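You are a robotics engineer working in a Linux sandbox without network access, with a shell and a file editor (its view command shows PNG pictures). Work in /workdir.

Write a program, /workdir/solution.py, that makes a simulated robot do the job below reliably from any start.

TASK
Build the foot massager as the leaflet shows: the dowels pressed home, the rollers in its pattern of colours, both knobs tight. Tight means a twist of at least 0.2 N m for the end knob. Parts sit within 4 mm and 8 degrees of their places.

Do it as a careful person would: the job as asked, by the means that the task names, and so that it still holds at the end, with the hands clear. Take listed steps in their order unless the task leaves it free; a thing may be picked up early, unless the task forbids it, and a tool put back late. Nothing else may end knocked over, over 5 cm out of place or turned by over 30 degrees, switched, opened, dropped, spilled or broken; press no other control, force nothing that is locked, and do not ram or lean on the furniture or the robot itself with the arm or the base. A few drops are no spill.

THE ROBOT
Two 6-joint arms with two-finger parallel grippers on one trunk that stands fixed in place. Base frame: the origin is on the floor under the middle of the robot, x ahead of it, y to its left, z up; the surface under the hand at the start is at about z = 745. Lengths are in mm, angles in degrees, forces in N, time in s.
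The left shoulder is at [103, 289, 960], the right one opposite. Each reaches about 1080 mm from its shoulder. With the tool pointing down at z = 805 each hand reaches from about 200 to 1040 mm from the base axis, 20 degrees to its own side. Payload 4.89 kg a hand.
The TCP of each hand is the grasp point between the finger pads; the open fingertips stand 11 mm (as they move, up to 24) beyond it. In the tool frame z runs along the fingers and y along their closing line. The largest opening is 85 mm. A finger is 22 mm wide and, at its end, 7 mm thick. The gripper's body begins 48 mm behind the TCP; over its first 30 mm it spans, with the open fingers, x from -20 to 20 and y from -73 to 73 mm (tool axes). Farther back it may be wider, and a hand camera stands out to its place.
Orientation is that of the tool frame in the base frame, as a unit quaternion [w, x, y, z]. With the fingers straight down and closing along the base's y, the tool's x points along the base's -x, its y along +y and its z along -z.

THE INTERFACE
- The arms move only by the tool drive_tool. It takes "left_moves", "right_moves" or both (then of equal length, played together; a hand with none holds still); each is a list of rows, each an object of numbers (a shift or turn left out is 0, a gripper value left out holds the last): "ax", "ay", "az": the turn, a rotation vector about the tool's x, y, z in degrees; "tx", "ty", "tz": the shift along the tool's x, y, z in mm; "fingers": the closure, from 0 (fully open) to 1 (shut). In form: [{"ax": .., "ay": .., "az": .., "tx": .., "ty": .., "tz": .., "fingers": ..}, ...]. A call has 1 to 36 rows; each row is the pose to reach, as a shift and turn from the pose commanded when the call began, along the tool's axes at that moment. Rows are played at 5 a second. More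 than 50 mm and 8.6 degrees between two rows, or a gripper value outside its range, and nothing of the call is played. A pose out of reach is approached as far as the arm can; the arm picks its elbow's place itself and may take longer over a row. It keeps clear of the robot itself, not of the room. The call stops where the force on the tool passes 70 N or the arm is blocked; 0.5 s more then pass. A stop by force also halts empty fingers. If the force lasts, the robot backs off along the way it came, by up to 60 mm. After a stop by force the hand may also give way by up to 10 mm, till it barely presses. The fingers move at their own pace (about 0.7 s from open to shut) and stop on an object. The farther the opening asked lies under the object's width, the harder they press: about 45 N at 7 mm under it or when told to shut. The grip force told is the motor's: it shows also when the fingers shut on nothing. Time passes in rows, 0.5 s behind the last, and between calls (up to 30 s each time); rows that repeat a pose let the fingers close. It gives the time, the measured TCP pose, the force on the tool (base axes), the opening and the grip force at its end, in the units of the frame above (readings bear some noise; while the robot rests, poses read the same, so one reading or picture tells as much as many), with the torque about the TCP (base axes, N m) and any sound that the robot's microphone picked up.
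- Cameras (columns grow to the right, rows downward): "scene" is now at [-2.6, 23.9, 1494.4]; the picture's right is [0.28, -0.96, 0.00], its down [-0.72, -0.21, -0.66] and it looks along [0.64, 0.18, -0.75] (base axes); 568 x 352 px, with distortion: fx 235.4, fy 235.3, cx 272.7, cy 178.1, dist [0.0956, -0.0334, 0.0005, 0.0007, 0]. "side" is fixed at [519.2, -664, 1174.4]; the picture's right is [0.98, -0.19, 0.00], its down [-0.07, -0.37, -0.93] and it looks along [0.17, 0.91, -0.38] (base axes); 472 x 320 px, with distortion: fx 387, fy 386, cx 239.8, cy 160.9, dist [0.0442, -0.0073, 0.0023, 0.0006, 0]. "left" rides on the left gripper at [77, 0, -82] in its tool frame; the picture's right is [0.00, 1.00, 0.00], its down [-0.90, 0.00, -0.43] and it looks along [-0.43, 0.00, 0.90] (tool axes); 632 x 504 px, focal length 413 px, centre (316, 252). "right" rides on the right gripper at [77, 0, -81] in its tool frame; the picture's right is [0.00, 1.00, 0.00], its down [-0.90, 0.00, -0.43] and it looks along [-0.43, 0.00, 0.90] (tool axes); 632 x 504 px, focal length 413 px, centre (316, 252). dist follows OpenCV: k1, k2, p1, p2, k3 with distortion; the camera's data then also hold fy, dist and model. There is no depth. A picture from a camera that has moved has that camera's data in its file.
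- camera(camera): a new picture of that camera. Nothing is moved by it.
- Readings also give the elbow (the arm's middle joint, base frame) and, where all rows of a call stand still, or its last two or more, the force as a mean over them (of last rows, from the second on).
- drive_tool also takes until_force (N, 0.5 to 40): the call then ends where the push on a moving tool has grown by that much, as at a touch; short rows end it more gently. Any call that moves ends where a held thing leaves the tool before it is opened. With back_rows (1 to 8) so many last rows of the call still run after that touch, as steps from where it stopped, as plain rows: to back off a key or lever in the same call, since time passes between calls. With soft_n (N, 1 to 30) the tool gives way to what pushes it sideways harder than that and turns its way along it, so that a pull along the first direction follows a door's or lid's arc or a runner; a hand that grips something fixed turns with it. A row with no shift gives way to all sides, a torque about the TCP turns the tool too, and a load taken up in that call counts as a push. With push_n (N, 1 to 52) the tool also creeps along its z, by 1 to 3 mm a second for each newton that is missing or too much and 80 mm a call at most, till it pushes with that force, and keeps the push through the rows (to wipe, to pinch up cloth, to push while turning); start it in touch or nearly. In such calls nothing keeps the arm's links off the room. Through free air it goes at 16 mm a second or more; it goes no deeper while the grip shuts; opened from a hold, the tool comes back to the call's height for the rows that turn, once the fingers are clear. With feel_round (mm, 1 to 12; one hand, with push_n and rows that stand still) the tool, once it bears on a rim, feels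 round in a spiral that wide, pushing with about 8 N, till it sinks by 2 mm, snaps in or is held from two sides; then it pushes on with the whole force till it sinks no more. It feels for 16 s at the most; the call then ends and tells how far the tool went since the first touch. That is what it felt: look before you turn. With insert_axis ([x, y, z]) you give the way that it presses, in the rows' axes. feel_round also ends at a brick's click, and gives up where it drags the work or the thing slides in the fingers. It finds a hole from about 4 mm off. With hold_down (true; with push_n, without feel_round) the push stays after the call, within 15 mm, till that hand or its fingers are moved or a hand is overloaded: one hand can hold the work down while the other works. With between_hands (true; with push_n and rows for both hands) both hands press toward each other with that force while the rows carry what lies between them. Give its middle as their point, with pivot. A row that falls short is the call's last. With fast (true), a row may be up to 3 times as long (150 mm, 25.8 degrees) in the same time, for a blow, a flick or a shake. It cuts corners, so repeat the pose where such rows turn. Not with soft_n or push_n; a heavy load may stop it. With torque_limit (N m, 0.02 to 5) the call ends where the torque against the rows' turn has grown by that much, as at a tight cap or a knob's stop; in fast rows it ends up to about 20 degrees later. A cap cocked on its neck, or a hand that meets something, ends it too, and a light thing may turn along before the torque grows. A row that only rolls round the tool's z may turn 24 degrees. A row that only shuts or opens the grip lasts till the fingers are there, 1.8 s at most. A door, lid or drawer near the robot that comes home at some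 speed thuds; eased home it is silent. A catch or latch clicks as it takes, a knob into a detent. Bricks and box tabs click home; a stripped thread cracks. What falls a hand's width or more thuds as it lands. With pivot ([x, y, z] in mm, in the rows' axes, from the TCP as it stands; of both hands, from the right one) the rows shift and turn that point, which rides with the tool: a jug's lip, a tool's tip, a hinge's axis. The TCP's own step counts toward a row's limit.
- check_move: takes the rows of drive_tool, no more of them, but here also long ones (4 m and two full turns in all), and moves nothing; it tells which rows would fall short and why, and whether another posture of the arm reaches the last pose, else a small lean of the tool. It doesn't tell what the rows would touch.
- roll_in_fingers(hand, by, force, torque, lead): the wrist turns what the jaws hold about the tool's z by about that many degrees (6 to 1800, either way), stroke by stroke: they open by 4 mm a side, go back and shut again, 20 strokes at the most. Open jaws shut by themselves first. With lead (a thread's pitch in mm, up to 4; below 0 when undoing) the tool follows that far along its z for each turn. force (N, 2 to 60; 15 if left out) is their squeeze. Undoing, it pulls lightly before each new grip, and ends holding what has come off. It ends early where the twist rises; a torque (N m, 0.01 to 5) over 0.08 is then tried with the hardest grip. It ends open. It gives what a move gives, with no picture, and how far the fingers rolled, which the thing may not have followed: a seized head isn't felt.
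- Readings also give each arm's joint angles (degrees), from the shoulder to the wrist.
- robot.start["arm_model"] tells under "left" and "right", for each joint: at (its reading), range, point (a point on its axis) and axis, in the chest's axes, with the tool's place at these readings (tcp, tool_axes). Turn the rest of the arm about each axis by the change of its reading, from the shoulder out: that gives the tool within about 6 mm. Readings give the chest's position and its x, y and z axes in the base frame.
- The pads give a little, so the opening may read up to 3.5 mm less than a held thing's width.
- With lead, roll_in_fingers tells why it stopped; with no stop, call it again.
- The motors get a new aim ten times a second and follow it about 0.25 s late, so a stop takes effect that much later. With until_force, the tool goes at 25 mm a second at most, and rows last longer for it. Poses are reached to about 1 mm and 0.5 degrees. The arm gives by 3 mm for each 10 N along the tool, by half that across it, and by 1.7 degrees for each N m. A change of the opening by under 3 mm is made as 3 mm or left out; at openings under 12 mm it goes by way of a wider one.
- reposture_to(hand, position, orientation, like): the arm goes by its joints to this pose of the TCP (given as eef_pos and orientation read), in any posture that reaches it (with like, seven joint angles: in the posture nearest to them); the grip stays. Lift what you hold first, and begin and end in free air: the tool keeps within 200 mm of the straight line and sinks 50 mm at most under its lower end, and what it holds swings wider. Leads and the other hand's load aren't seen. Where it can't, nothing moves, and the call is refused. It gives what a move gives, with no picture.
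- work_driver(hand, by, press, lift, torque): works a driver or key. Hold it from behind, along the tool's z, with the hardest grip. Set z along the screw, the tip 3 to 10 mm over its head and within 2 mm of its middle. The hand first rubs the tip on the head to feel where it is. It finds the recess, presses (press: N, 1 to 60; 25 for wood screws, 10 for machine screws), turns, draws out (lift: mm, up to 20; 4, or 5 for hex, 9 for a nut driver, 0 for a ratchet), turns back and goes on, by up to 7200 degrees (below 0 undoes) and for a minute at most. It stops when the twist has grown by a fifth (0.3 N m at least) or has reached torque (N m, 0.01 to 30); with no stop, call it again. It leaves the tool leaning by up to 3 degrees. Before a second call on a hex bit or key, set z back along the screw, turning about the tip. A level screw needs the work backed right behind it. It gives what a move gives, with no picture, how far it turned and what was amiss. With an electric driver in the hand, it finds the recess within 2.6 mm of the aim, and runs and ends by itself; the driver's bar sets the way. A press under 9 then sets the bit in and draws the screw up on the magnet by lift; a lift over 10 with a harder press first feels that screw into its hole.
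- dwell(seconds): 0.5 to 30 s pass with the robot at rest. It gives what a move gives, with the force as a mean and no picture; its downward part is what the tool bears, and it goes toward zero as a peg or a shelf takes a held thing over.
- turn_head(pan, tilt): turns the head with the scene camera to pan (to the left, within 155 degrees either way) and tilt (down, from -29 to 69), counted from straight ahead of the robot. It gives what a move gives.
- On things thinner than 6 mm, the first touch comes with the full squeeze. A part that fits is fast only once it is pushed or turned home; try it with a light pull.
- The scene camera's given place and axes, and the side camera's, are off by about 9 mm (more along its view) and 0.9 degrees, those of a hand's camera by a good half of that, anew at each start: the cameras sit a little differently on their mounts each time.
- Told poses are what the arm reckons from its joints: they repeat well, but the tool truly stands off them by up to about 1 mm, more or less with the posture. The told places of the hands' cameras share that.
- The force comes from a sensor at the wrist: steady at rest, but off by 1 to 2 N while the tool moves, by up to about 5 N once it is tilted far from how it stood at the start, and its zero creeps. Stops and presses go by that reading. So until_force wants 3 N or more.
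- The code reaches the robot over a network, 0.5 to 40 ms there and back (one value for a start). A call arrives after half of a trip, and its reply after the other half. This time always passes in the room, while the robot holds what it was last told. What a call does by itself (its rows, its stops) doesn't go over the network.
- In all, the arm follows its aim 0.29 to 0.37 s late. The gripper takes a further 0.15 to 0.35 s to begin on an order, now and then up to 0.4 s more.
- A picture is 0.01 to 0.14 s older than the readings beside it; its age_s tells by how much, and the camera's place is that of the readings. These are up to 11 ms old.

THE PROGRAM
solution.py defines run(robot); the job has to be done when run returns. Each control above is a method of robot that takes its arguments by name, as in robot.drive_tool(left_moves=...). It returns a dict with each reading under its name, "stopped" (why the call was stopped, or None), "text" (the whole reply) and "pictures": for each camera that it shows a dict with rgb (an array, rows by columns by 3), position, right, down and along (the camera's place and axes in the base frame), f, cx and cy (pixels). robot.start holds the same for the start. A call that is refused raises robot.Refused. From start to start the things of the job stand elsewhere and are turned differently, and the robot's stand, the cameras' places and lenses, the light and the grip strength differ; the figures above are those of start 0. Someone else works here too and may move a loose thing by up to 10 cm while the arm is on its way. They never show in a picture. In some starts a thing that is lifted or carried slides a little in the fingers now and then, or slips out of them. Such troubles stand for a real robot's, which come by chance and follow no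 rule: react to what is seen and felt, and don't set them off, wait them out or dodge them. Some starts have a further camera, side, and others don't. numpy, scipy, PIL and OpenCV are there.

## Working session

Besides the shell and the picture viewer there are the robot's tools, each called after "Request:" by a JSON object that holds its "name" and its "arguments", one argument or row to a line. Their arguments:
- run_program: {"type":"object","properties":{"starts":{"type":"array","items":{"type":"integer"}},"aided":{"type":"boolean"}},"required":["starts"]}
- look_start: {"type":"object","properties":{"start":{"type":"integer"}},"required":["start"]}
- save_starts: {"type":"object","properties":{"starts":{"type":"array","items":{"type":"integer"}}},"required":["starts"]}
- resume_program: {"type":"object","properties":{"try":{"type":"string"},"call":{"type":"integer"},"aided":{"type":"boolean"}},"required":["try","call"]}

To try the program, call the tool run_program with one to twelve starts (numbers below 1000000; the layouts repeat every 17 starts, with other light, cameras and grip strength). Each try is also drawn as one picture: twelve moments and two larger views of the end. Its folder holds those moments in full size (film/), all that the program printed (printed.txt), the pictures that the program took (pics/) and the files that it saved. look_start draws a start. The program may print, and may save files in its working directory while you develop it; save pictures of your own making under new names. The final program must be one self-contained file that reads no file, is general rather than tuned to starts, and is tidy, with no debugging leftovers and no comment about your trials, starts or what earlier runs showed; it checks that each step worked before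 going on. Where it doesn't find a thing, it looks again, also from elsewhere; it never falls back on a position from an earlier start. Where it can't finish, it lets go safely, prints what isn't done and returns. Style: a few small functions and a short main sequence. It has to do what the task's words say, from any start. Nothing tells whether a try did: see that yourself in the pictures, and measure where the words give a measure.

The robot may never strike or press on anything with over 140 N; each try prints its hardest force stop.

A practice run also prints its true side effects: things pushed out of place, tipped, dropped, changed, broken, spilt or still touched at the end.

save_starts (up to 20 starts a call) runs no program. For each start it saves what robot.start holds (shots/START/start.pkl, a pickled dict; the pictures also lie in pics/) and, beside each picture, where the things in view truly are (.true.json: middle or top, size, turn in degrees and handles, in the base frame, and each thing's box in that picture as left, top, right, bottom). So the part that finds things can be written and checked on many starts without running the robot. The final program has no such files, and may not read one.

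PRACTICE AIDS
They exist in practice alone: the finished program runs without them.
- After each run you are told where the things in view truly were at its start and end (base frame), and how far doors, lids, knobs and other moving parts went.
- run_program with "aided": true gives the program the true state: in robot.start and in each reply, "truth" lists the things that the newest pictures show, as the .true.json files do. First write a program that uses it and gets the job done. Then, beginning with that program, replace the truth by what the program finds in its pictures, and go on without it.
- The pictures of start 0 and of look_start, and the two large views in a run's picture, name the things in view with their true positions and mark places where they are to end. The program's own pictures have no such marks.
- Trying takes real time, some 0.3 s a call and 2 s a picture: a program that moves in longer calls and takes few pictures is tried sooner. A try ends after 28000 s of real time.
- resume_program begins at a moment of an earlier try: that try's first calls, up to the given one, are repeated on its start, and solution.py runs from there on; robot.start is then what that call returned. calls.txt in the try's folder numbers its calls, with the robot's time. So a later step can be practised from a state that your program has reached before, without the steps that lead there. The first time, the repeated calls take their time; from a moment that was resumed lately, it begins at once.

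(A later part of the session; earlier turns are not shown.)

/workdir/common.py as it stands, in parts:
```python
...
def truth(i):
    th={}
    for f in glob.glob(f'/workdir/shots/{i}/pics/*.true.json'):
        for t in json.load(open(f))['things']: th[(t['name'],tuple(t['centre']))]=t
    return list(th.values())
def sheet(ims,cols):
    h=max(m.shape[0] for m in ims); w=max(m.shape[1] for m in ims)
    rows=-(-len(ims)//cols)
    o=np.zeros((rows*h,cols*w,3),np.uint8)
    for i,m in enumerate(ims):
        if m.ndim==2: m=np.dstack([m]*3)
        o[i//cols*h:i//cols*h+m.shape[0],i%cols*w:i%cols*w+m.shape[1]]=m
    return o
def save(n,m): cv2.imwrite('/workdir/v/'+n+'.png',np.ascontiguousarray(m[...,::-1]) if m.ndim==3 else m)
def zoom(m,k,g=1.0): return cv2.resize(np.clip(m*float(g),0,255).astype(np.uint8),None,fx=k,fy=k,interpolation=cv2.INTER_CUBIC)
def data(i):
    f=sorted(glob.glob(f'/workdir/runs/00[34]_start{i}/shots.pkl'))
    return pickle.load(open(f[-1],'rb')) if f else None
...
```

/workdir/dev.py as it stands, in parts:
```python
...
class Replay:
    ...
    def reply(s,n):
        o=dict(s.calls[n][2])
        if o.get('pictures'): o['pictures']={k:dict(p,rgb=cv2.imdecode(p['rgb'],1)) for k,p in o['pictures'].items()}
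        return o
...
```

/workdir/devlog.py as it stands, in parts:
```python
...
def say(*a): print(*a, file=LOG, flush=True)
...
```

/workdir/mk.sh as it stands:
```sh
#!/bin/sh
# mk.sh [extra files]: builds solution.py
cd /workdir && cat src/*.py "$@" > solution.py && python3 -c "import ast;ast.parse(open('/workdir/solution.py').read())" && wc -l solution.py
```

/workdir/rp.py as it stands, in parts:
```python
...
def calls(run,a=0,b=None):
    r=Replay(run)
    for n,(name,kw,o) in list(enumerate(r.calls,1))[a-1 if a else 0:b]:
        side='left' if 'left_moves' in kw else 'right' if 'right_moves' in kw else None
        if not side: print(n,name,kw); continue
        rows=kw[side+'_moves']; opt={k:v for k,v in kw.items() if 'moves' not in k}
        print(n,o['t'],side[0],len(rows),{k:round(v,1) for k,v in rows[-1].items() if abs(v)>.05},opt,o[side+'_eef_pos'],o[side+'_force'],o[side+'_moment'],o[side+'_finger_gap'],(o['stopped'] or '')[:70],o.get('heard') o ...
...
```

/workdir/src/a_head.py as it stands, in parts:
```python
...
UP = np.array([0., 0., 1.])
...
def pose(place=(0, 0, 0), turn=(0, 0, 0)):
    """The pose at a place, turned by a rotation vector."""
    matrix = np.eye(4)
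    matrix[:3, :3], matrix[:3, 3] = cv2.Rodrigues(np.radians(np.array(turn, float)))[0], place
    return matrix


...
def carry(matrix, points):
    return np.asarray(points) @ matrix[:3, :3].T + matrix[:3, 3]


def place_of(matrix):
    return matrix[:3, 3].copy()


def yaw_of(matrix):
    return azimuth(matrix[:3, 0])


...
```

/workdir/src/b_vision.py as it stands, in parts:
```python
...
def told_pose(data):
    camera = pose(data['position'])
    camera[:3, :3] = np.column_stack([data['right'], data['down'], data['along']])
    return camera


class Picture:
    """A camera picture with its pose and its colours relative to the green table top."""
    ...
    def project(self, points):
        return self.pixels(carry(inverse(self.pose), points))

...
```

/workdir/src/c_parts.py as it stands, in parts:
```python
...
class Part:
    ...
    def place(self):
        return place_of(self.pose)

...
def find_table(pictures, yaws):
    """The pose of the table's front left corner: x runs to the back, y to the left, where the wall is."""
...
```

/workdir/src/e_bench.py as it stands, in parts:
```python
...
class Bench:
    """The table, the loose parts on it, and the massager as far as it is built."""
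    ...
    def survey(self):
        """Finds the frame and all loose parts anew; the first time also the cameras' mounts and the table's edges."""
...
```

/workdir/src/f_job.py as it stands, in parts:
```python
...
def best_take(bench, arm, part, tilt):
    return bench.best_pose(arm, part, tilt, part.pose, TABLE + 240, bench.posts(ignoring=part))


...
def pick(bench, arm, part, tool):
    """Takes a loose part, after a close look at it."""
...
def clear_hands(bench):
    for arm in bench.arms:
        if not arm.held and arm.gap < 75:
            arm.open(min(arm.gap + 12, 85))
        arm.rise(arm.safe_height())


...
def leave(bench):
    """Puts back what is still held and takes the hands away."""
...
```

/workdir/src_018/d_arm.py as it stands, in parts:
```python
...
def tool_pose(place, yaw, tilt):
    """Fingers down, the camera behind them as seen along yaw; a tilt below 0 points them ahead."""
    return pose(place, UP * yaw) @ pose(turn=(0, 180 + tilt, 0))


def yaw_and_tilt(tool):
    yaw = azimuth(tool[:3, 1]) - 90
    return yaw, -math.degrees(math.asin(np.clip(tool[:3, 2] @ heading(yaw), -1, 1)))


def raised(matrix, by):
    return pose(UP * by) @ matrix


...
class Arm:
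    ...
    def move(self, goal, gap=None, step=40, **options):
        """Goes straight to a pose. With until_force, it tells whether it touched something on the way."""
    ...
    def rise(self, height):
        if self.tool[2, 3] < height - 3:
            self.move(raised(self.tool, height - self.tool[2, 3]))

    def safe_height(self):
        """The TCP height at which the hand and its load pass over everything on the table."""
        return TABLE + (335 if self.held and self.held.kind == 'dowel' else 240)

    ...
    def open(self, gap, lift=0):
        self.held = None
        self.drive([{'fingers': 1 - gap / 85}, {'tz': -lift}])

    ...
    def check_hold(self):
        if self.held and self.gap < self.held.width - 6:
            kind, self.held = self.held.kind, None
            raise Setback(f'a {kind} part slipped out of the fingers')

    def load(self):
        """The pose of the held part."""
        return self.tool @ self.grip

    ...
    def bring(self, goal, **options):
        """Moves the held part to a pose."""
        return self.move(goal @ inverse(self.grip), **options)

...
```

View /workdir/runs/020_start15/film.png

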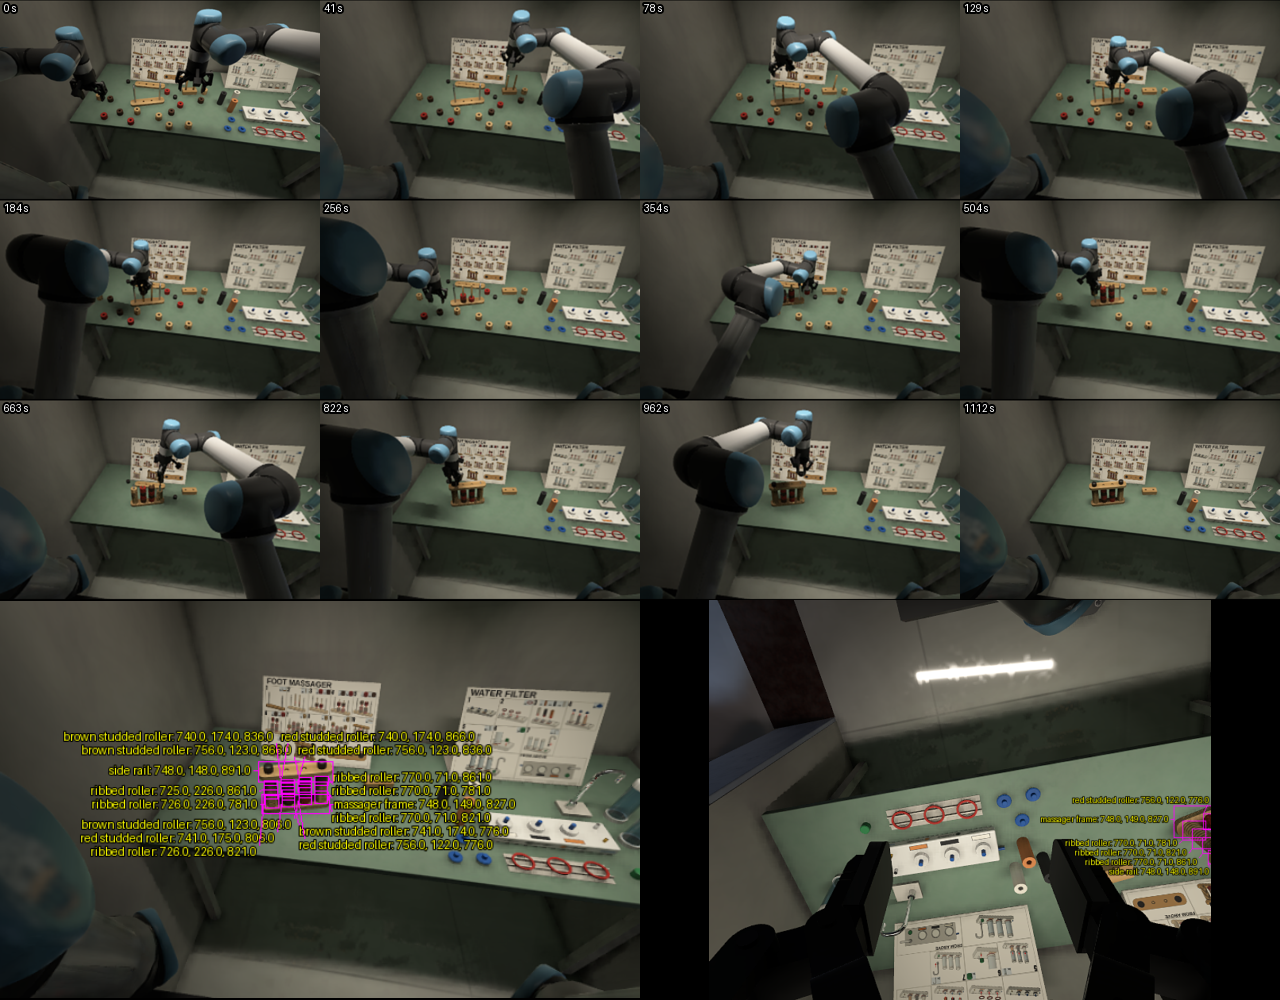

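```bash
cd /workdir && grep -n -B12 -A6 "SETBACK 325" runs/020_start13/log.txt | cut -c1-200; echo; grep -n -B8 -A12 "SETBACK 112" runs/020_start14/log.txt | cut -c1-200; cat common.py grab.py dev.py t47.py
```

```text
161-  gap 37.6 [-0.8 -0.1  0.4 -0.1 -0.1 -0. ]
162-  grip ribbed 0.98 [ 1.2 -0.2 -1.   0.1 -0.1  0. ]
163-  frame 0.78 [ 0.3 -1.1 -0.9 -0.4] truth [-0.7  0.2 -0.4]
164- put [-59.  -7.] at [711.49 254.21 830.47]
165-  try False [ 0.6  0.4 -2.9  0.1  0.1 -0. ] z 82.6 [ 0.7 -0.3 -0.4]
166-  frame 0.82 [-0.6 -0.5 -0.1  0.1] truth [-0.2 -0.4 -0.3]
167-  on 0.89 [-0.4 -0.2 -0.5  0.   0.  -0. ]
168-STEP ribbed [-81.   0.  56.] call 320 t 552.4
169- cost [ 2. 14.]
170- pick ribbed [732.09 -82.39 745.  ] left [-30.  -0.]
171-  seen 1.0 [1.28 0.42 0.  ] wood
172-  gap 0.0 [-0.   0.3  0.3  0.1 -0.2  0.1]
173:SETBACK 325 the fingers missed a ribbed part
174-  planks [(array([875.96, 386.2 , 744.33]), np.float64(0.3)), (array([711.72, 173.46, 745.18]), np.float64(0.74))]
175-  survey {'rail': 1, 'stand': 1, 'ribbed': 3, 'knob': 2}
176-  frame 0.68 [ 0.2 -0.4  0.2  0.1] truth [-0.9  0.7 -0.3]
177-  on 0.16 [-0.2  0.5 -0.1  0.   0.  -0. ]
178- cost [ 0. 11.]
179- pick ribbed [729.68 -18.2  745.  ] right [15. -0.]

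45-  try False [-0.8  0.5 -3.7  0.4  0.1 -0. ] z 82.6 [ 0.   0.4 -0.2]
46-  frame 0.78 [ 0.1 -0.1 -0.1 -0.1] truth [-0.6 -1.4 -0.2]
47-  on 0.92 [ 0.   0.5  0.   0.   0.  -0. ]
48-STEP red [-27.   0.  16.] call 107 t 172.8
49- cost [ 2. 24.]
50- pick red [ 717.42 -137.6   745.  ] right [60. -0.]
51-  seen 0.88 [ 0.48 -0.26  0.  ] red
52-  gap 0.0 [ 0.5  0.6 -0.2  0.1 -0.3 -0.3]
53:SETBACK 112 the fingers missed a red part
54-  planks [(array([798.95, 110.13, 743.63]), np.float64(0.34)), (array([682.48, 103.03, 744.23]), np.float64(0.84))]
55-  survey {'rail': 1, 'stand': 1, 'ribbed': 6, 'brown': 3, 'red': 4, 'knob': 2}
56-  frame 0.71 [-0.2  0.1  0.8  0.1] truth [-0.6 -1.1 -0. ]
57-  on 0.0 [-0.  -0.2  0.   0.   0.  -0. ]
58- cost [ 0. 30.]
59- pick red [596.33 290.92 745.  ] left [ 0. -0.]
60-  seen 0.82 [-0.13  0.56  0.  ] red
61-  gap 38.8 [-0.2  0.  -0.6  0.2 -0.   0. ]
62-  grip red 0.83 [ 1.   0.1 -1.2 -0.1  0.2 -0. ]
63-  frame 0.77 [ 0.7  0.4 -0.3  0.1] truth [-1.  -0.4  0.1]
64- put [-49.  -0.] at [680.18  76.63 830.74]
65-  try False [ 0.2  0.5 -2.9 -0.   0.   0.3] z 82.9 [ 0.1 -0.2 -0.3]
import pickle,cv2,numpy as np,json,glob
def start(i): return pickle.load(open(f'/workdir/shots/{i}/start.pkl','rb'))
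def truth(i):
    th={}
    for f in glob.glob(f'/workdir/shots/{i}/pics/*.true.json'):
        for t in json.load(open(f))['things']: th[(t['name'],tuple(t['centre']))]=t
    return list(th.values())
def sheet(ims,cols):
    h=max(m.shape[0] for m in ims); w=max(m.shape[1] for m in ims)
    rows=-(-len(ims)//cols)
    o=np.zeros((rows*h,cols*w,3),np.uint8)
    for i,m in enumerate(ims):
        if m.ndim==2: m=np.dstack([m]*3)
        o[i//cols*h:i//cols*h+m.shape[0],i%cols*w:i%cols*w+m.shape[1]]=m
    return o
def save(n,m): cv2.imwrite('/workdir/v/'+n+'.png',np.ascontiguousarray(m[...,::-1]) if m.ndim==3 else m)
def zoom(m,k,g=1.0): return cv2.resize(np.clip(m*float(g),0,255).astype(np.uint8),None,fx=k,fy=k,interpolation=cv2.INTER_CUBIC)
def data(i):
    f=sorted(glob.glob(f'/workdir/runs/00[34]_start{i}/shots.pkl'))
    return pickle.load(open(f[-1],'rb')) if f else None
HAVE=[0,1,2,3,4,5,6,7,8,10,11,12]
# replays a run with the solution.py it was made with; returns every look with its state
from common import *
import dev,sys,os
def grab(run):
    f=f'/workdir/runs/{run}/looks.pkl'
    if os.path.exists(f): return pickle.load(open(f,'rb'))
    src=open(f'/workdir/runs/{run}/solution.py').read().split('# ---- dev logging')[0]
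    g={'say':lambda *a:None,'show':dev.show,'true_frame':lambda T:None}; exec(src,g)
    r=dev.Replay(run); out=[]; B=[]
    oi=g['Bench'].__init__
    def init(s,*a): B.append(s); oi(s,*a)
    g['Bench'].__init__=init
    ol=g['Arm'].look
    def look(s,*a):
        grip=None if s.grip is None else s.grip.copy(); p=ol(s,*a); b=B[0]
        out.append(dict(n=r.n,side=s.side,mount=s.mount,tool=s.tool,gap=s.gap,held=s.held and s.held.kind,grip=grip,fn=sys._getframe(1).f_code.co_name,
            frame=b.frame and b.frame.pose,fitted=[(q.kind,q.pose) for q in b.fitted],parts=[(q.kind,q.pose) for q in b.parts],truth=r.truth,
            part=(lambda q:q and (q.kind,q.pose))(sys._getframe(1).f_locals.get('part'))))
        return p
    g['Arm'].look=look
    r.t=0
    class R(dev.Replay):
        pass
    try: g['run'](r)
    except BaseException as e: print('replay end',repr(e),r.n,len(r.calls))
    pickle.dump(out,open(f,'wb')); return out
_R={}
def pic(run,L,fingers=False):
    if run not in _R: _R[run]=dev.Replay(run)
    return dev.Picture(_R[run].reply(L['n']-1)['pictures'][L['side']],L['mount'],L['tool'])  # runs 019 on
from common import *
import sys,time
for f in sorted(glob.glob('/workdir/src/*.py')): exec(compile(open(f).read(),f,'exec'))
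np.set_printoptions(suppress=True,precision=2,linewidth=220)
def overlay(pic,items,k=2,g=1.4):
    im=zoom(pic.data['rgb'],k,g); im[cv2.resize(pic.shown,None,fx=k,fy=k,interpolation=0)==0]//=2
    for T,outl in items:
        for b,c in outl:
            e=trace(pic,inverse(pic.pose)@T,b,c,2)
            h=cv2.convexHull(((pic.project(carry(T,b))+.5)*k*16).astype('i4')); cv2.polylines(im,[h],True,(255,255,0),1,cv2.LINE_AA,4)
            for u in e.pixels: cv2.circle(im,tuple(((u+.5)*k).astype(int)),1,(255,0,255),-1)
    return im
def say(*a): print(*a)
def show(T): return np.r_[T[:3, 3], Rotation.from_matrix(T[:3, :3]).as_rotvec(degrees=True)].round(1)
def true_frame(T): return None
class Replay:
    class Refused(Exception): pass
    class End(BaseException): pass
    def __init__(s,run):
        s.start,s.calls=pickle.load(open(f'/workdir/runs/{run}/calls.pkl','rb')); s.n=0; s.truth=None
    def reply(s,n):
        o=dict(s.calls[n][2])
        if o.get('pictures'): o['pictures']={k:dict(p,rgb=cv2.imdecode(p['rgb'],1)) for k,p in o['pictures'].items()}
        return o
    def __getattr__(s,name):
        def call(**kw):
            if s.n>=len(s.calls) or s.calls[s.n][0]!=name: raise s.End(f'diverged at {s.n}')
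            s.n+=1; o=s.reply(s.n-1); s.truth=o.get('truth') or s.truth; s.t=o.get('t',0); return o
        return call
# offline planning over recorded first surveys with the current code
from st import *
from t40 import mask
from grab import grab,pic
dev.say=lambda *a:None
def resurvey(run):
    r=Replay(run); b=Bench(r); Ls=grab(run); V={}
    for a in b.arms: V[a]=[mask(Picture(r.reply(L['n']-1)['pictures'][L['side']],a.mount,L['tool']),L['gap'],8) for L in Ls if L['side']==a.side and L['n']<28]
    b.sweep=lambda:V; b.survey(); return b
def plan(b):
    out=[]
    class Got(Exception): pass
    def pk(bench,arm,part,tool): picks.append((arm,part,tool)); 
    dev.pick=pk; dev.put_down=lambda bench,arm,tool:setattr(picks[-1][1],'pose',pose([*carry(tool@grip_on(picks[-1][1],round(yaw_and_tilt(tool)[1])),(0,0,0))[:2],TABLE],UP*yaw_of(picks[-1][1].pose)))
    for step in STEPS:
        picks=[]; log=[]; dev.say=lambda *a:log.append(a); b.holds_tried.clear()
        try: arm=fetch(b,step)
        except Setback as e: out.append(f'{step.kind}:FAIL'); b.fitted.append(step); continue
        b.working=arm; b.parts.remove(picks[0][1]); b.fitted.append(step)
        out.append(f"{step.kind[:3]}:{'+'.join(a.side[0]+str(round(yaw_and_tilt(t)[1])) for a,_,t in picks)}({log[0][1].sum():.0f})")
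    return ' '.join(out)
if __name__=='__main__':
    for run in sys.argv[1:]: t=time.time(); b=resurvey(run); print(run,plan(b),round(time.time()-t),flush=True)
```

```bash
cd /workdir && ls; ls runs | tr '\n' ' '; ls v | head -50
```

```text
cal.pkl
cal1.py
cal2.py
common.py
dev.py
devlog.py
ed.py
exp1.py
exp2.py
exp3.py
exp4.py
exp5.py
exp6.py
exp7.py
exp8.py
grab.py
lib0.py
mk.sh
pics
rp.py
runs
shots
solution.py
src
src_018
st.py
start0
t1.py
t10.py
t11.py
t12.py
t13.py
t13m.py
t14.py
t15.py
t16.py
t17.py
t18.py
t2.py
t20.py
t21.py
t22.py
t23.py
t24.py
t25.py
t26.py
t27.py
t28.py
t29.py
t3.py
t30.py
t31.py
t32.py
t33.py
t34.py
t35.py
t36.py
t37.py
t38.py
t39.py
t4.py
t40.py
t41.py
t42.py
t43.py
t44.py
t45.py
t46.py
t47.py
t5.py
t6.py
t7.py
t8.py
t9.py
tri.py
v
vis.py
002_start0 003_start0 003_start1 004_start0 004_start10 004_start11 004_start12 004_start2 004_start3 004_start4 004_start5 004_start6 004_start7 004_start8 004_start9 005_start0 006_start0 007_start0 008_start0 009_start0 010_start1 010_start12 010_start16 010_start9 011_start0 012_start0 013_start0 014_start0 015_start0 016_start1 016_start12 016_start16 016_start9 017_start16 018_start19 018_start20 018_start21 018_start26 018_start29 018_start33 019_start10 019_start11 019_start5 019_start6 019_start7 019_start8 020_start13 020_start14 020_start15 020_start6 020_start8 a.png
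b.png
s0.png
sc1.png
sc2.png
sd1.png
```

```bash
cd /workdir; cat > t48.py <<'E'
# rectified leaflet from the hand pictures of recorded runs
from grab import *
import dev
from dev import *
dev.say=lambda *a:None
def leaflet(run):
    r=Replay(run); P=[]
    for n in range(30):
        if r.calls[n][0]=='camera':
            side=r.calls[n][1]['camera']; d=r.reply(n)['pictures'][side]; P.append(Picture(d,told_pose(d)))
    b=Bench(r); t=find_table(P,yaw_of(b.table)+np.arange(-2,2.1,.5))
    return P,t,b.middle
if __name__=='__main__':
    ims=[]
    for run in sys.argv[1:]:
        P,t,m=leaflet(run)
        best=max(P,key=lambda p:-np.linalg.norm(p.project(carry(t,[(470,m,80)]))[0]-[316,130]))
        ims.append(zoom(best.data['rgb'][:330],1,1.2))
    save('a',sheet(ims,2))
E
python3 t48.py 020_start6 020_start8 020_start13 020_start14
```

```text
(no output)
```

View /workdir/v/a.png

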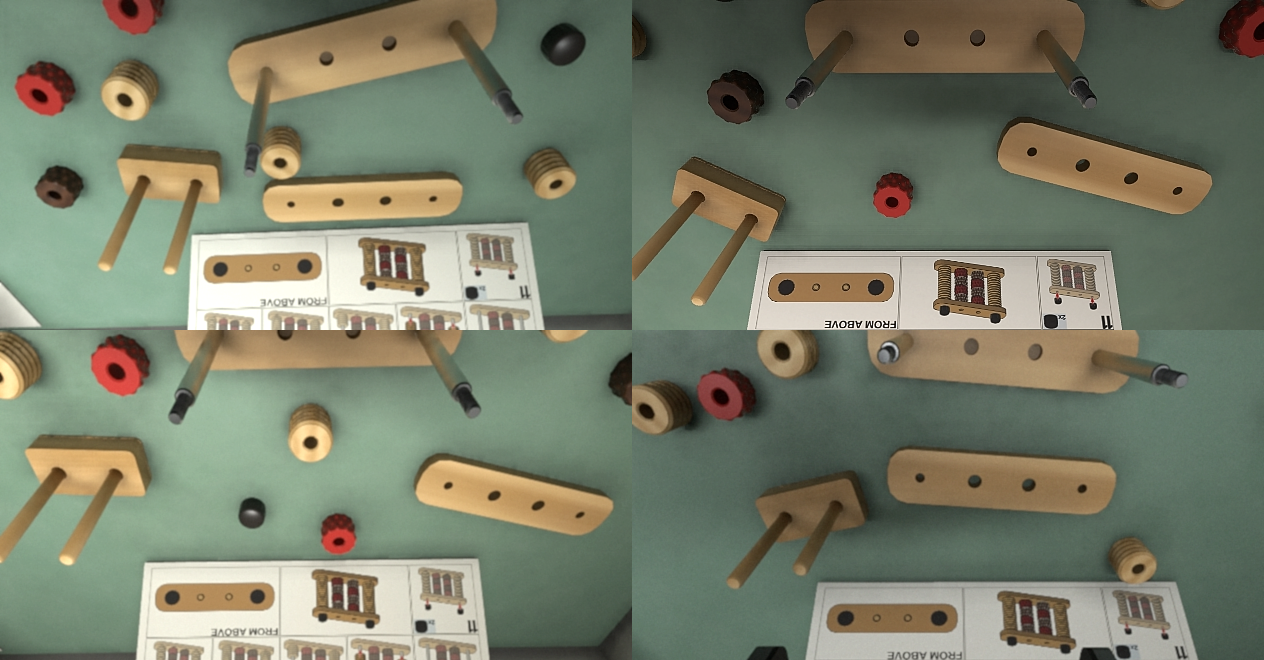

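```bash
cd /workdir && ls shots | tr '\n' ' '; python3 - <<'E'
from common import *
for i in range(17):
    try:
        T=truth(i)
        print(i,[(t['name'],round(t['yaw'])) for t in T if 'frame' in t['name'] or 'rail' in t['name']], sorted({t['name'] for t in T}))
    except Exception as e: print(i,e)
print([t for t in truth(0) if 'frame' in t['name']][0])
print(json.load(open(glob.glob('/workdir/shots/0/pics/*.true.json')[0])).keys())
E
```

```text
0 1 10 11 12 13 14 15 16 2 3 4 5 6 7 8 9 0 [('massager frame', -90), ('side rail', -90)] ['brown studded roller', 'massager frame', 'red studded roller', 'ribbed roller', 'side rail']
1 [('massager frame', -135), ('side rail', -140)] ['brown studded roller', 'massager frame', 'red studded roller', 'ribbed roller', 'side rail']
2 [('massager frame', -89), ('side rail', 59)] ['brown studded roller', 'massager frame', 'red studded roller', 'ribbed roller', 'side rail']
3 [('massager frame', -93), ('side rail', -90)] ['brown studded roller', 'massager frame', 'red studded roller', 'ribbed roller', 'side rail']
4 [('massager frame', -90), ('side rail', -90)] ['brown studded roller', 'massager frame', 'red studded roller', 'ribbed roller', 'side rail']
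5 [('massager frame', -91), ('side rail', -102)] ['brown studded roller', 'massager frame', 'red studded roller', 'ribbed roller', 'side rail']
6 [('massager frame', -79), ('side rail', 90)] ['brown studded roller', 'massager frame', 'red studded roller', 'ribbed roller', 'side rail']
7 [('massager frame', -98), ('side rail', 82)] ['brown studded roller', 'massager frame', 'red studded roller', 'ribbed roller', 'side rail']
8 [('massager frame', -90), ('side rail', -106)] ['brown studded roller', 'massager frame', 'red studded roller', 'ribbed roller', 'side rail']
9 [('massager frame', -92), ('side rail', 74)] ['brown studded roller', 'massager frame', 'red studded roller', 'ribbed roller', 'side rail']
10 [('massager frame', -90), ('side rail', -107)] ['brown studded roller', 'massager frame', 'red studded roller', 'ribbed roller', 'side rail']
11 [('massager frame', -92), ('side rail', -90)] ['brown studded roller', 'massager frame', 'red studded roller', 'ribbed roller', 'side rail']
12 [('massager frame', 100), ('side rail', -90)] ['brown studded roller', 'massager frame', 'red studded roller', 'ribbed roller', 'side rail']
13 [('massager frame', -89), ('side rail', 76)] ['brown studded roller', 'massager frame', 'red studded roller', 'ribbed roller', 'side rail']
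14 [('massager frame', -94), ('side rail', 86)] ['brown studded roller', 'massager frame', 'red studded roller', 'ribbed roller', 'side rail']
15 [('massager frame', 107), ('side rail', -90)] ['brown studded roller', 'massager frame', 'red studded roller', 'ribbed roller', 'side rail']
16 [('massager frame', -94), ('side rail', -90)] ['brown studded roller', 'massager frame', 'red studded roller', 'ribbed roller', 'side rail']
{'name': 'massager frame', 'centre': [680.0, 165.0, 827.0], 'size': [226.0, 54.0, 164.0], 'yaw': -90.0, 'tilt': 0, 'foot_top_z': [745.0, 909.0], 'box': [0, 284, 187, 336]}
dict_keys(['time_s', 'things'])
```

View /workdir/start0/pics/000_side.png

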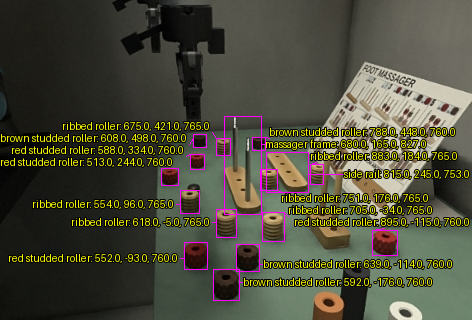

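```bash
cd /workdir && for d in runs/01[0-9]_* runs/020*; do echo "$d: $(grep -c STEP $d/log.txt 2>/dev/null) steps; $(grep -E 'slipped|missed a|no longer' $d/log.txt 2>/dev/null | sed 's/SETBACK //; s/ part slipped out of the fingers/ SLIP/' | tr '\n' ';')  $(grep -c thud $d/log.txt 2>/dev/null) thuds"; done; cat rp.py
```

```text
runs/010_start1: 0 steps;   0 thuds
runs/010_start12: 0 steps;   0 thuds
runs/010_start16: 0 steps;   0 thuds
runs/010_start9: 0 steps;   0 thuds
runs/011_start0: 1 steps;   0 thuds
runs/012_start0: 1 steps;   0 thuds
runs/013_start0: 3 steps;   0 thuds
runs/014_start0: 0 steps;   0 thuds
runs/015_start0: 18 steps;   0 thuds
runs/016_start1: 19 steps;   0 thuds
runs/016_start12: 17 steps; 130 a red SLIP;  0 thuds
runs/016_start16: 6 steps; 138 the fingers missed a red part;  0 thuds
runs/016_start9: 17 steps;   0 thuds
runs/017_start16: 0 steps;   0 thuds
runs/018_start19: 2 steps;   0 thuds
runs/018_start20: 9 steps;   0 thuds
runs/018_start21: 19 steps; 169 the fingers missed a brown part;337 a ribbed SLIP;  0 thuds
runs/018_start26: 19 steps;   0 thuds
runs/018_start29: 19 steps; 127 a red SLIP;477 a knob SLIP;  3 thuds
runs/018_start33: 1 steps;   0 thuds
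runs/019_start10: 19 steps; 336 a ribbed SLIP;449 a ribbed SLIP;512 the frame was no longer in its place;  0 thuds
runs/019_start11: 19 steps;   0 thuds
runs/019_start5: 19 steps;   0 thuds
runs/019_start6: 17 steps;   0 thuds
runs/019_start7: 19 steps;   0 thuds
runs/019_start8: 1 steps;   0 thuds
runs/020_start13: 19 steps; 273 a ribbed SLIP;325 the fingers missed a ribbed part;  0 thuds
runs/020_start14: 19 steps; 112 the fingers missed a red part;  0 thuds
runs/020_start15: 19 steps; 220 a brown SLIP;  1 thuds
runs/020_start6: 19 steps;   0 thuds
runs/020_start8: 19 steps; 370 a rail SLIP;  0 thuds
# replay helper: python3 -i / import; runs the current src against a recorded run, keeping pictures
from dev import *
def calls(run,a=0,b=None):
    r=Replay(run)
    for n,(name,kw,o) in list(enumerate(r.calls,1))[a-1 if a else 0:b]:
        side='left' if 'left_moves' in kw else 'right' if 'right_moves' in kw else None
        if not side: print(n,name,kw); continue
        rows=kw[side+'_moves']; opt={k:v for k,v in kw.items() if 'moves' not in k}
        print(n,o['t'],side[0],len(rows),{k:round(v,1) for k,v in rows[-1].items() if abs(v)>.05},opt,o[side+'_eef_pos'],o[side+'_force'],o[side+'_moment'],o[side+'_finger_gap'],(o['stopped'] or '')[:70],o.get('heard') or '')
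if __name__=='__main__': calls(sys.argv[1],*map(int,sys.argv[2:]))
```

```bash
cd /workdir && for a in "016_start12 130" "018_start21 337" "018_start29 127" "018_start29 477" "019_start10 336" "019_start10 449" "020_start13 273" "020_start15 220" "020_start8 370"; do set -- $a; echo "== $a"; python3 rp.py $1 $(($2-1)) $2 | cut -c1-190; done; grep -n thud runs/018_start29/log.txt | cut -c1-150
```

```text
== 016_start12 130
129 219.5 r 3 {'tx': -3.7, 'ty': -0.2, 'tz': -29.8} {} [836.5, -27.4, 807.3] [-0.3, 0.3, -0.2] [-0.05, -0.07, 0.0] 38.2  
130 220.9 r 6 {'tx': -22.0, 'ty': -1.1, 'tz': -176.3} {} [836.8, -28.3, 942.2] [-0.5, 0.3, 0.4] [-0.04, -0.09, 0.0] 0.0 stopped in row 4 (right hand): the held thing left the tool; the comma
== 018_start21 337
336 566.3 l 3 {'tx': -0.1, 'ty': 0.2, 'tz': -30.0} {} [900.0, 369.3, 817.8] [0.1, 0.5, -0.9] [-0.09, 0.0, 0.0] 38.5  
337 567.7 l 6 {'tx': -0.3, 'ty': 1.0, 'tz': -167.2} {} [900.5, 369.3, 952.7] [-0.3, 0.4, -0.9] [-0.08, -0.06, 0.01] 6.3 stopped in row 5 (left hand): the held thing left the tool; the comman
== 018_start29 127
126 225.8 r 3 {'tx': -3.7, 'ty': -0.1, 'tz': -29.8} {} [837.3, -26.1, 807.3] [-0.3, -0.4, -1.2] [0.06, -0.04, 0.0] 37.6  
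127 227.3 r 6 {'tx': -21.8, 'ty': -0.4, 'tz': -176.4} {} [836.9, -26.7, 985.5] [-0.4, -1.0, -0.5] [0.14, -0.04, 0.03] 12.4 stopped in row 6 (right hand): the held thing left the tool; the co
== 018_start29 477
476 872.9 l 7 {'tx': 52.9, 'ty': -33.3, 'tz': -6.3, 'ax': 5.4, 'ay': -0.3, 'az': 44.5} {} [846.3, 342.2, 984.7] [0.1, 1.2, -0.3] [-0.13, 0.03, -0.02] 28.8  
477 874.4 l 6 {'tx': 21.0, 'ty': -0.7, 'tz': 170.4, 'ax': 0.3, 'ay': -0.1} {} [846.3, 342.0, 838.0] [-0.4, 0.6, 0.3] [-0.06, -0.02, -0.02] 0.0 stopped in row 5 (left hand): the held thing le
== 019_start10 336
335 567.6 l 2 {'fingers': 1.0} {} [594.7, 290.6, 787.2] [-0.5, 0.2, 0.5] [-0.01, -0.05, 0.03] 37.7  
336 568.9 l 3 {'tx': -0.1, 'tz': -30.0} {} [595.7, 290.9, 817.5] [-0.7, 0.4, -0.7] [-0.05, -0.09, -0.01] 0.0 stopped in row 3 (left hand): the held thing left the tool; the comman 
== 019_start10 449
448 770.5 r 2 {'fingers': 1.0} {} [1004.6, -183.7, 786.3] [-0.2, 0.7, -1.0] [-0.11, -0.08, -0.04] 38.0  
449 771.8 r 3 {'tx': -14.1, 'ty': 0.1, 'tz': -26.5} {} [1004.8, -183.5, 816.0] [-0.2, 1.1, -2.2] [-0.12, -0.15, -0.08] 0.0 stopped in row 3 (right hand): the held thing left the tool; the co
== 020_start13 273
272 471.7 l 3 {'ty': 0.1, 'tz': -30.0} {} [734.7, -82.4, 817.8] [0.5, -0.5, -1.1] [0.09, 0.06, 0.0] 38.3  
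273 473.0 l 6 {'tx': 0.2, 'ty': 0.6, 'tz': -167.2} {} [734.7, -81.6, 927.8] [0.5, -0.1, -0.5] [0.02, 0.06, -0.02] 0.0 stopped in row 4 (left hand): the held thing left the tool; the comman 
== 020_start15 220
219 392.6 r 3 {'tx': -3.7, 'ty': 0.1, 'tz': -29.8} {} [800.0, -198.0, 807.2] [0.1, 0.9, 0.4] [-0.12, 0.01, -0.01] 38.8  
220 394.2 r 6 {'tx': -21.7, 'ty': 0.7, 'tz': -176.5} {} [800.8, -197.0, 977.9] [1.0, 0.6, 0.0] [-0.08, 0.14, -0.02] 8.2 stopped in row 5 (right hand): the held thing left the tool; the comma
== 020_start8 370
369 676.2 l 2 {'fingers': 1.0} {} [852.7, 276.7, 767.9] [0.0, 0.3, 0.9] [-0.12, 0.12, -0.04] 54.0  
370 677.4 l 3 {'tz': -30.0} {} [853.0, 277.0, 797.9] [-0.3, 0.2, -0.7] [-0.02, -0.02, -0.01] 43.2 stopped in row 3 (left hand): the held thing left the tool; the comman 
58:   ! 127 227 drive_tool thud stopped in row 6 (right hand): the held thing left the tool; the commanded pose is now the measured one
149:   ! 296 513 drive_tool thud 
252:   ! 477 874 drive_tool thud stopped in row 5 (left hand): the held thing left the tool; the commanded pose is now the measured one
```

```bash
cd /workdir && python3 - <<'E'
import pickle,numpy as np
for run,n in [("016_start12",130),("018_start21",337),("018_start29",127),("019_start10",336),("019_start10",449),("020_start13",273),("020_start15",220),("020_start8",370)]:
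    st,calls=pickle.load(open(f'runs/{run}/calls.pkl','rb'))
    name,kw,o=calls[n-1]; side='left' if 'left_moves' in kw else 'right'; p=np.array(o[side+'_eef_pos'])
    best=None
    for name,kw,o in calls[n:n+40]:
        for t in o.get('truth') or []:
            d=np.linalg.norm(np.array(t['centre'][:2])-p[:2])
            if best is None or d<best[0]-1: best=(d,t['name'],t['centre'],t['tilt'])
    print(run,n,p,best)
print(st['arm_model']['left']['range'])
E
```

```text
016_start12 130 [836.8 -28.3 942.2] (np.float64(24.64000811688182), 'red studded roller', [860.0, -20.0, 760.0], 0)
018_start21 337 [900.5 369.3 952.7] (np.float64(5.544366510251643), 'ribbed roller', [895.0, 370.0, 765.0], 0)
018_start29 127 [836.9 -26.7 985.5] (np.float64(43.341665865538694), 'red studded roller', [876.0, -8.0, 760.0], 0)
019_start10 336 [595.7 290.9 817.5] (np.float64(18.113530854032874), 'ribbed roller', [595.0, 309.0, 765.0], 0)
019_start10 449 [1004.8 -183.5  816. ] (np.float64(3.238826948140374), 'ribbed roller', [1008.0, -183.0, 765.0], 0)
020_start13 273 [734.7 -81.6 927.8] (np.float64(0.8062257748298972), 'ribbed roller', [734.0, -82.0, 765.0], 0)
020_start15 220 [ 800.8 -197.   977.9] (np.float64(81.407862028185), 'brown studded roller', [844.0, -266.0, 968.0], 180)
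020_start8 370 [853.  277.  797.9] (np.float64(0.0), 'side rail', [853.0, 277.0, 753.0], 0)
[[-170.0, 170.0], [-95.0, 112.0], [0.0, 0.0], [2.0, 164.0], [-66.0, 273.0], [-170.0, 170.0], [-175.0, 175.0]]
```

```bash
cd /workdir && cp -r src src_020 && cat > exp9.py <<'E'


def run(robot):
    bench = Bench(robot); bench.survey()
    rng = np.random.default_rng(int(abs(bench.frame.place[0]) * 10))
    for kind, how in [('ribbed', 'side'), ('ribbed', 'drop'), ('red', 'side'), ('brown', 'side'), ('knob', 'side'), ('knob', 'drop'), ('dowel', 'drop'), ('dowel', 'drop')]:
        try:
            parts = [p for p in bench.parts if p.kind == kind]
            tilts = (-28, -21) if how == 'side' else (0, -7, -14, -21, -28)
            ways = [(best_take(bench, a, p, t), a, p) for a in bench.arms for p in parts for t in tilts]
            way, arm, part = min(ways, key=lambda w: w[0].cost + rng.uniform(0, 4))
            pick(bench, arm, part, way.tool)
            yaw, tilt = yaw_and_tilt(arm.tool)
            if how == 'drop':
                arm.bring(raised(part.pose, rng.uniform(50, 150)))
            else:
                arm.move(tool_pose(place_of(arm.tool), yaw, tilt + 65))
                arm.move(pose(part.place + UP * 45 - place_of(arm.load())) @ arm.tool, until_force=5)
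            arm.open(part.width + 20); say('DROP', kind, how, part.place, arm.heard); arm.heard = ''
            arm.rise(arm.safe_height())
        except Setback as e: say('SETBACK', e); clear_hands(bench)
    say('SWEEP', len(robot.calls)); bench.surveys = 1
    bench.survey(); say([(p.kind, p.place) for p in bench.parts])
    bench.survey()
    leave(bench)
E
./mk.sh exp9.py devlog.py
```

```text
1170 solution.py
```

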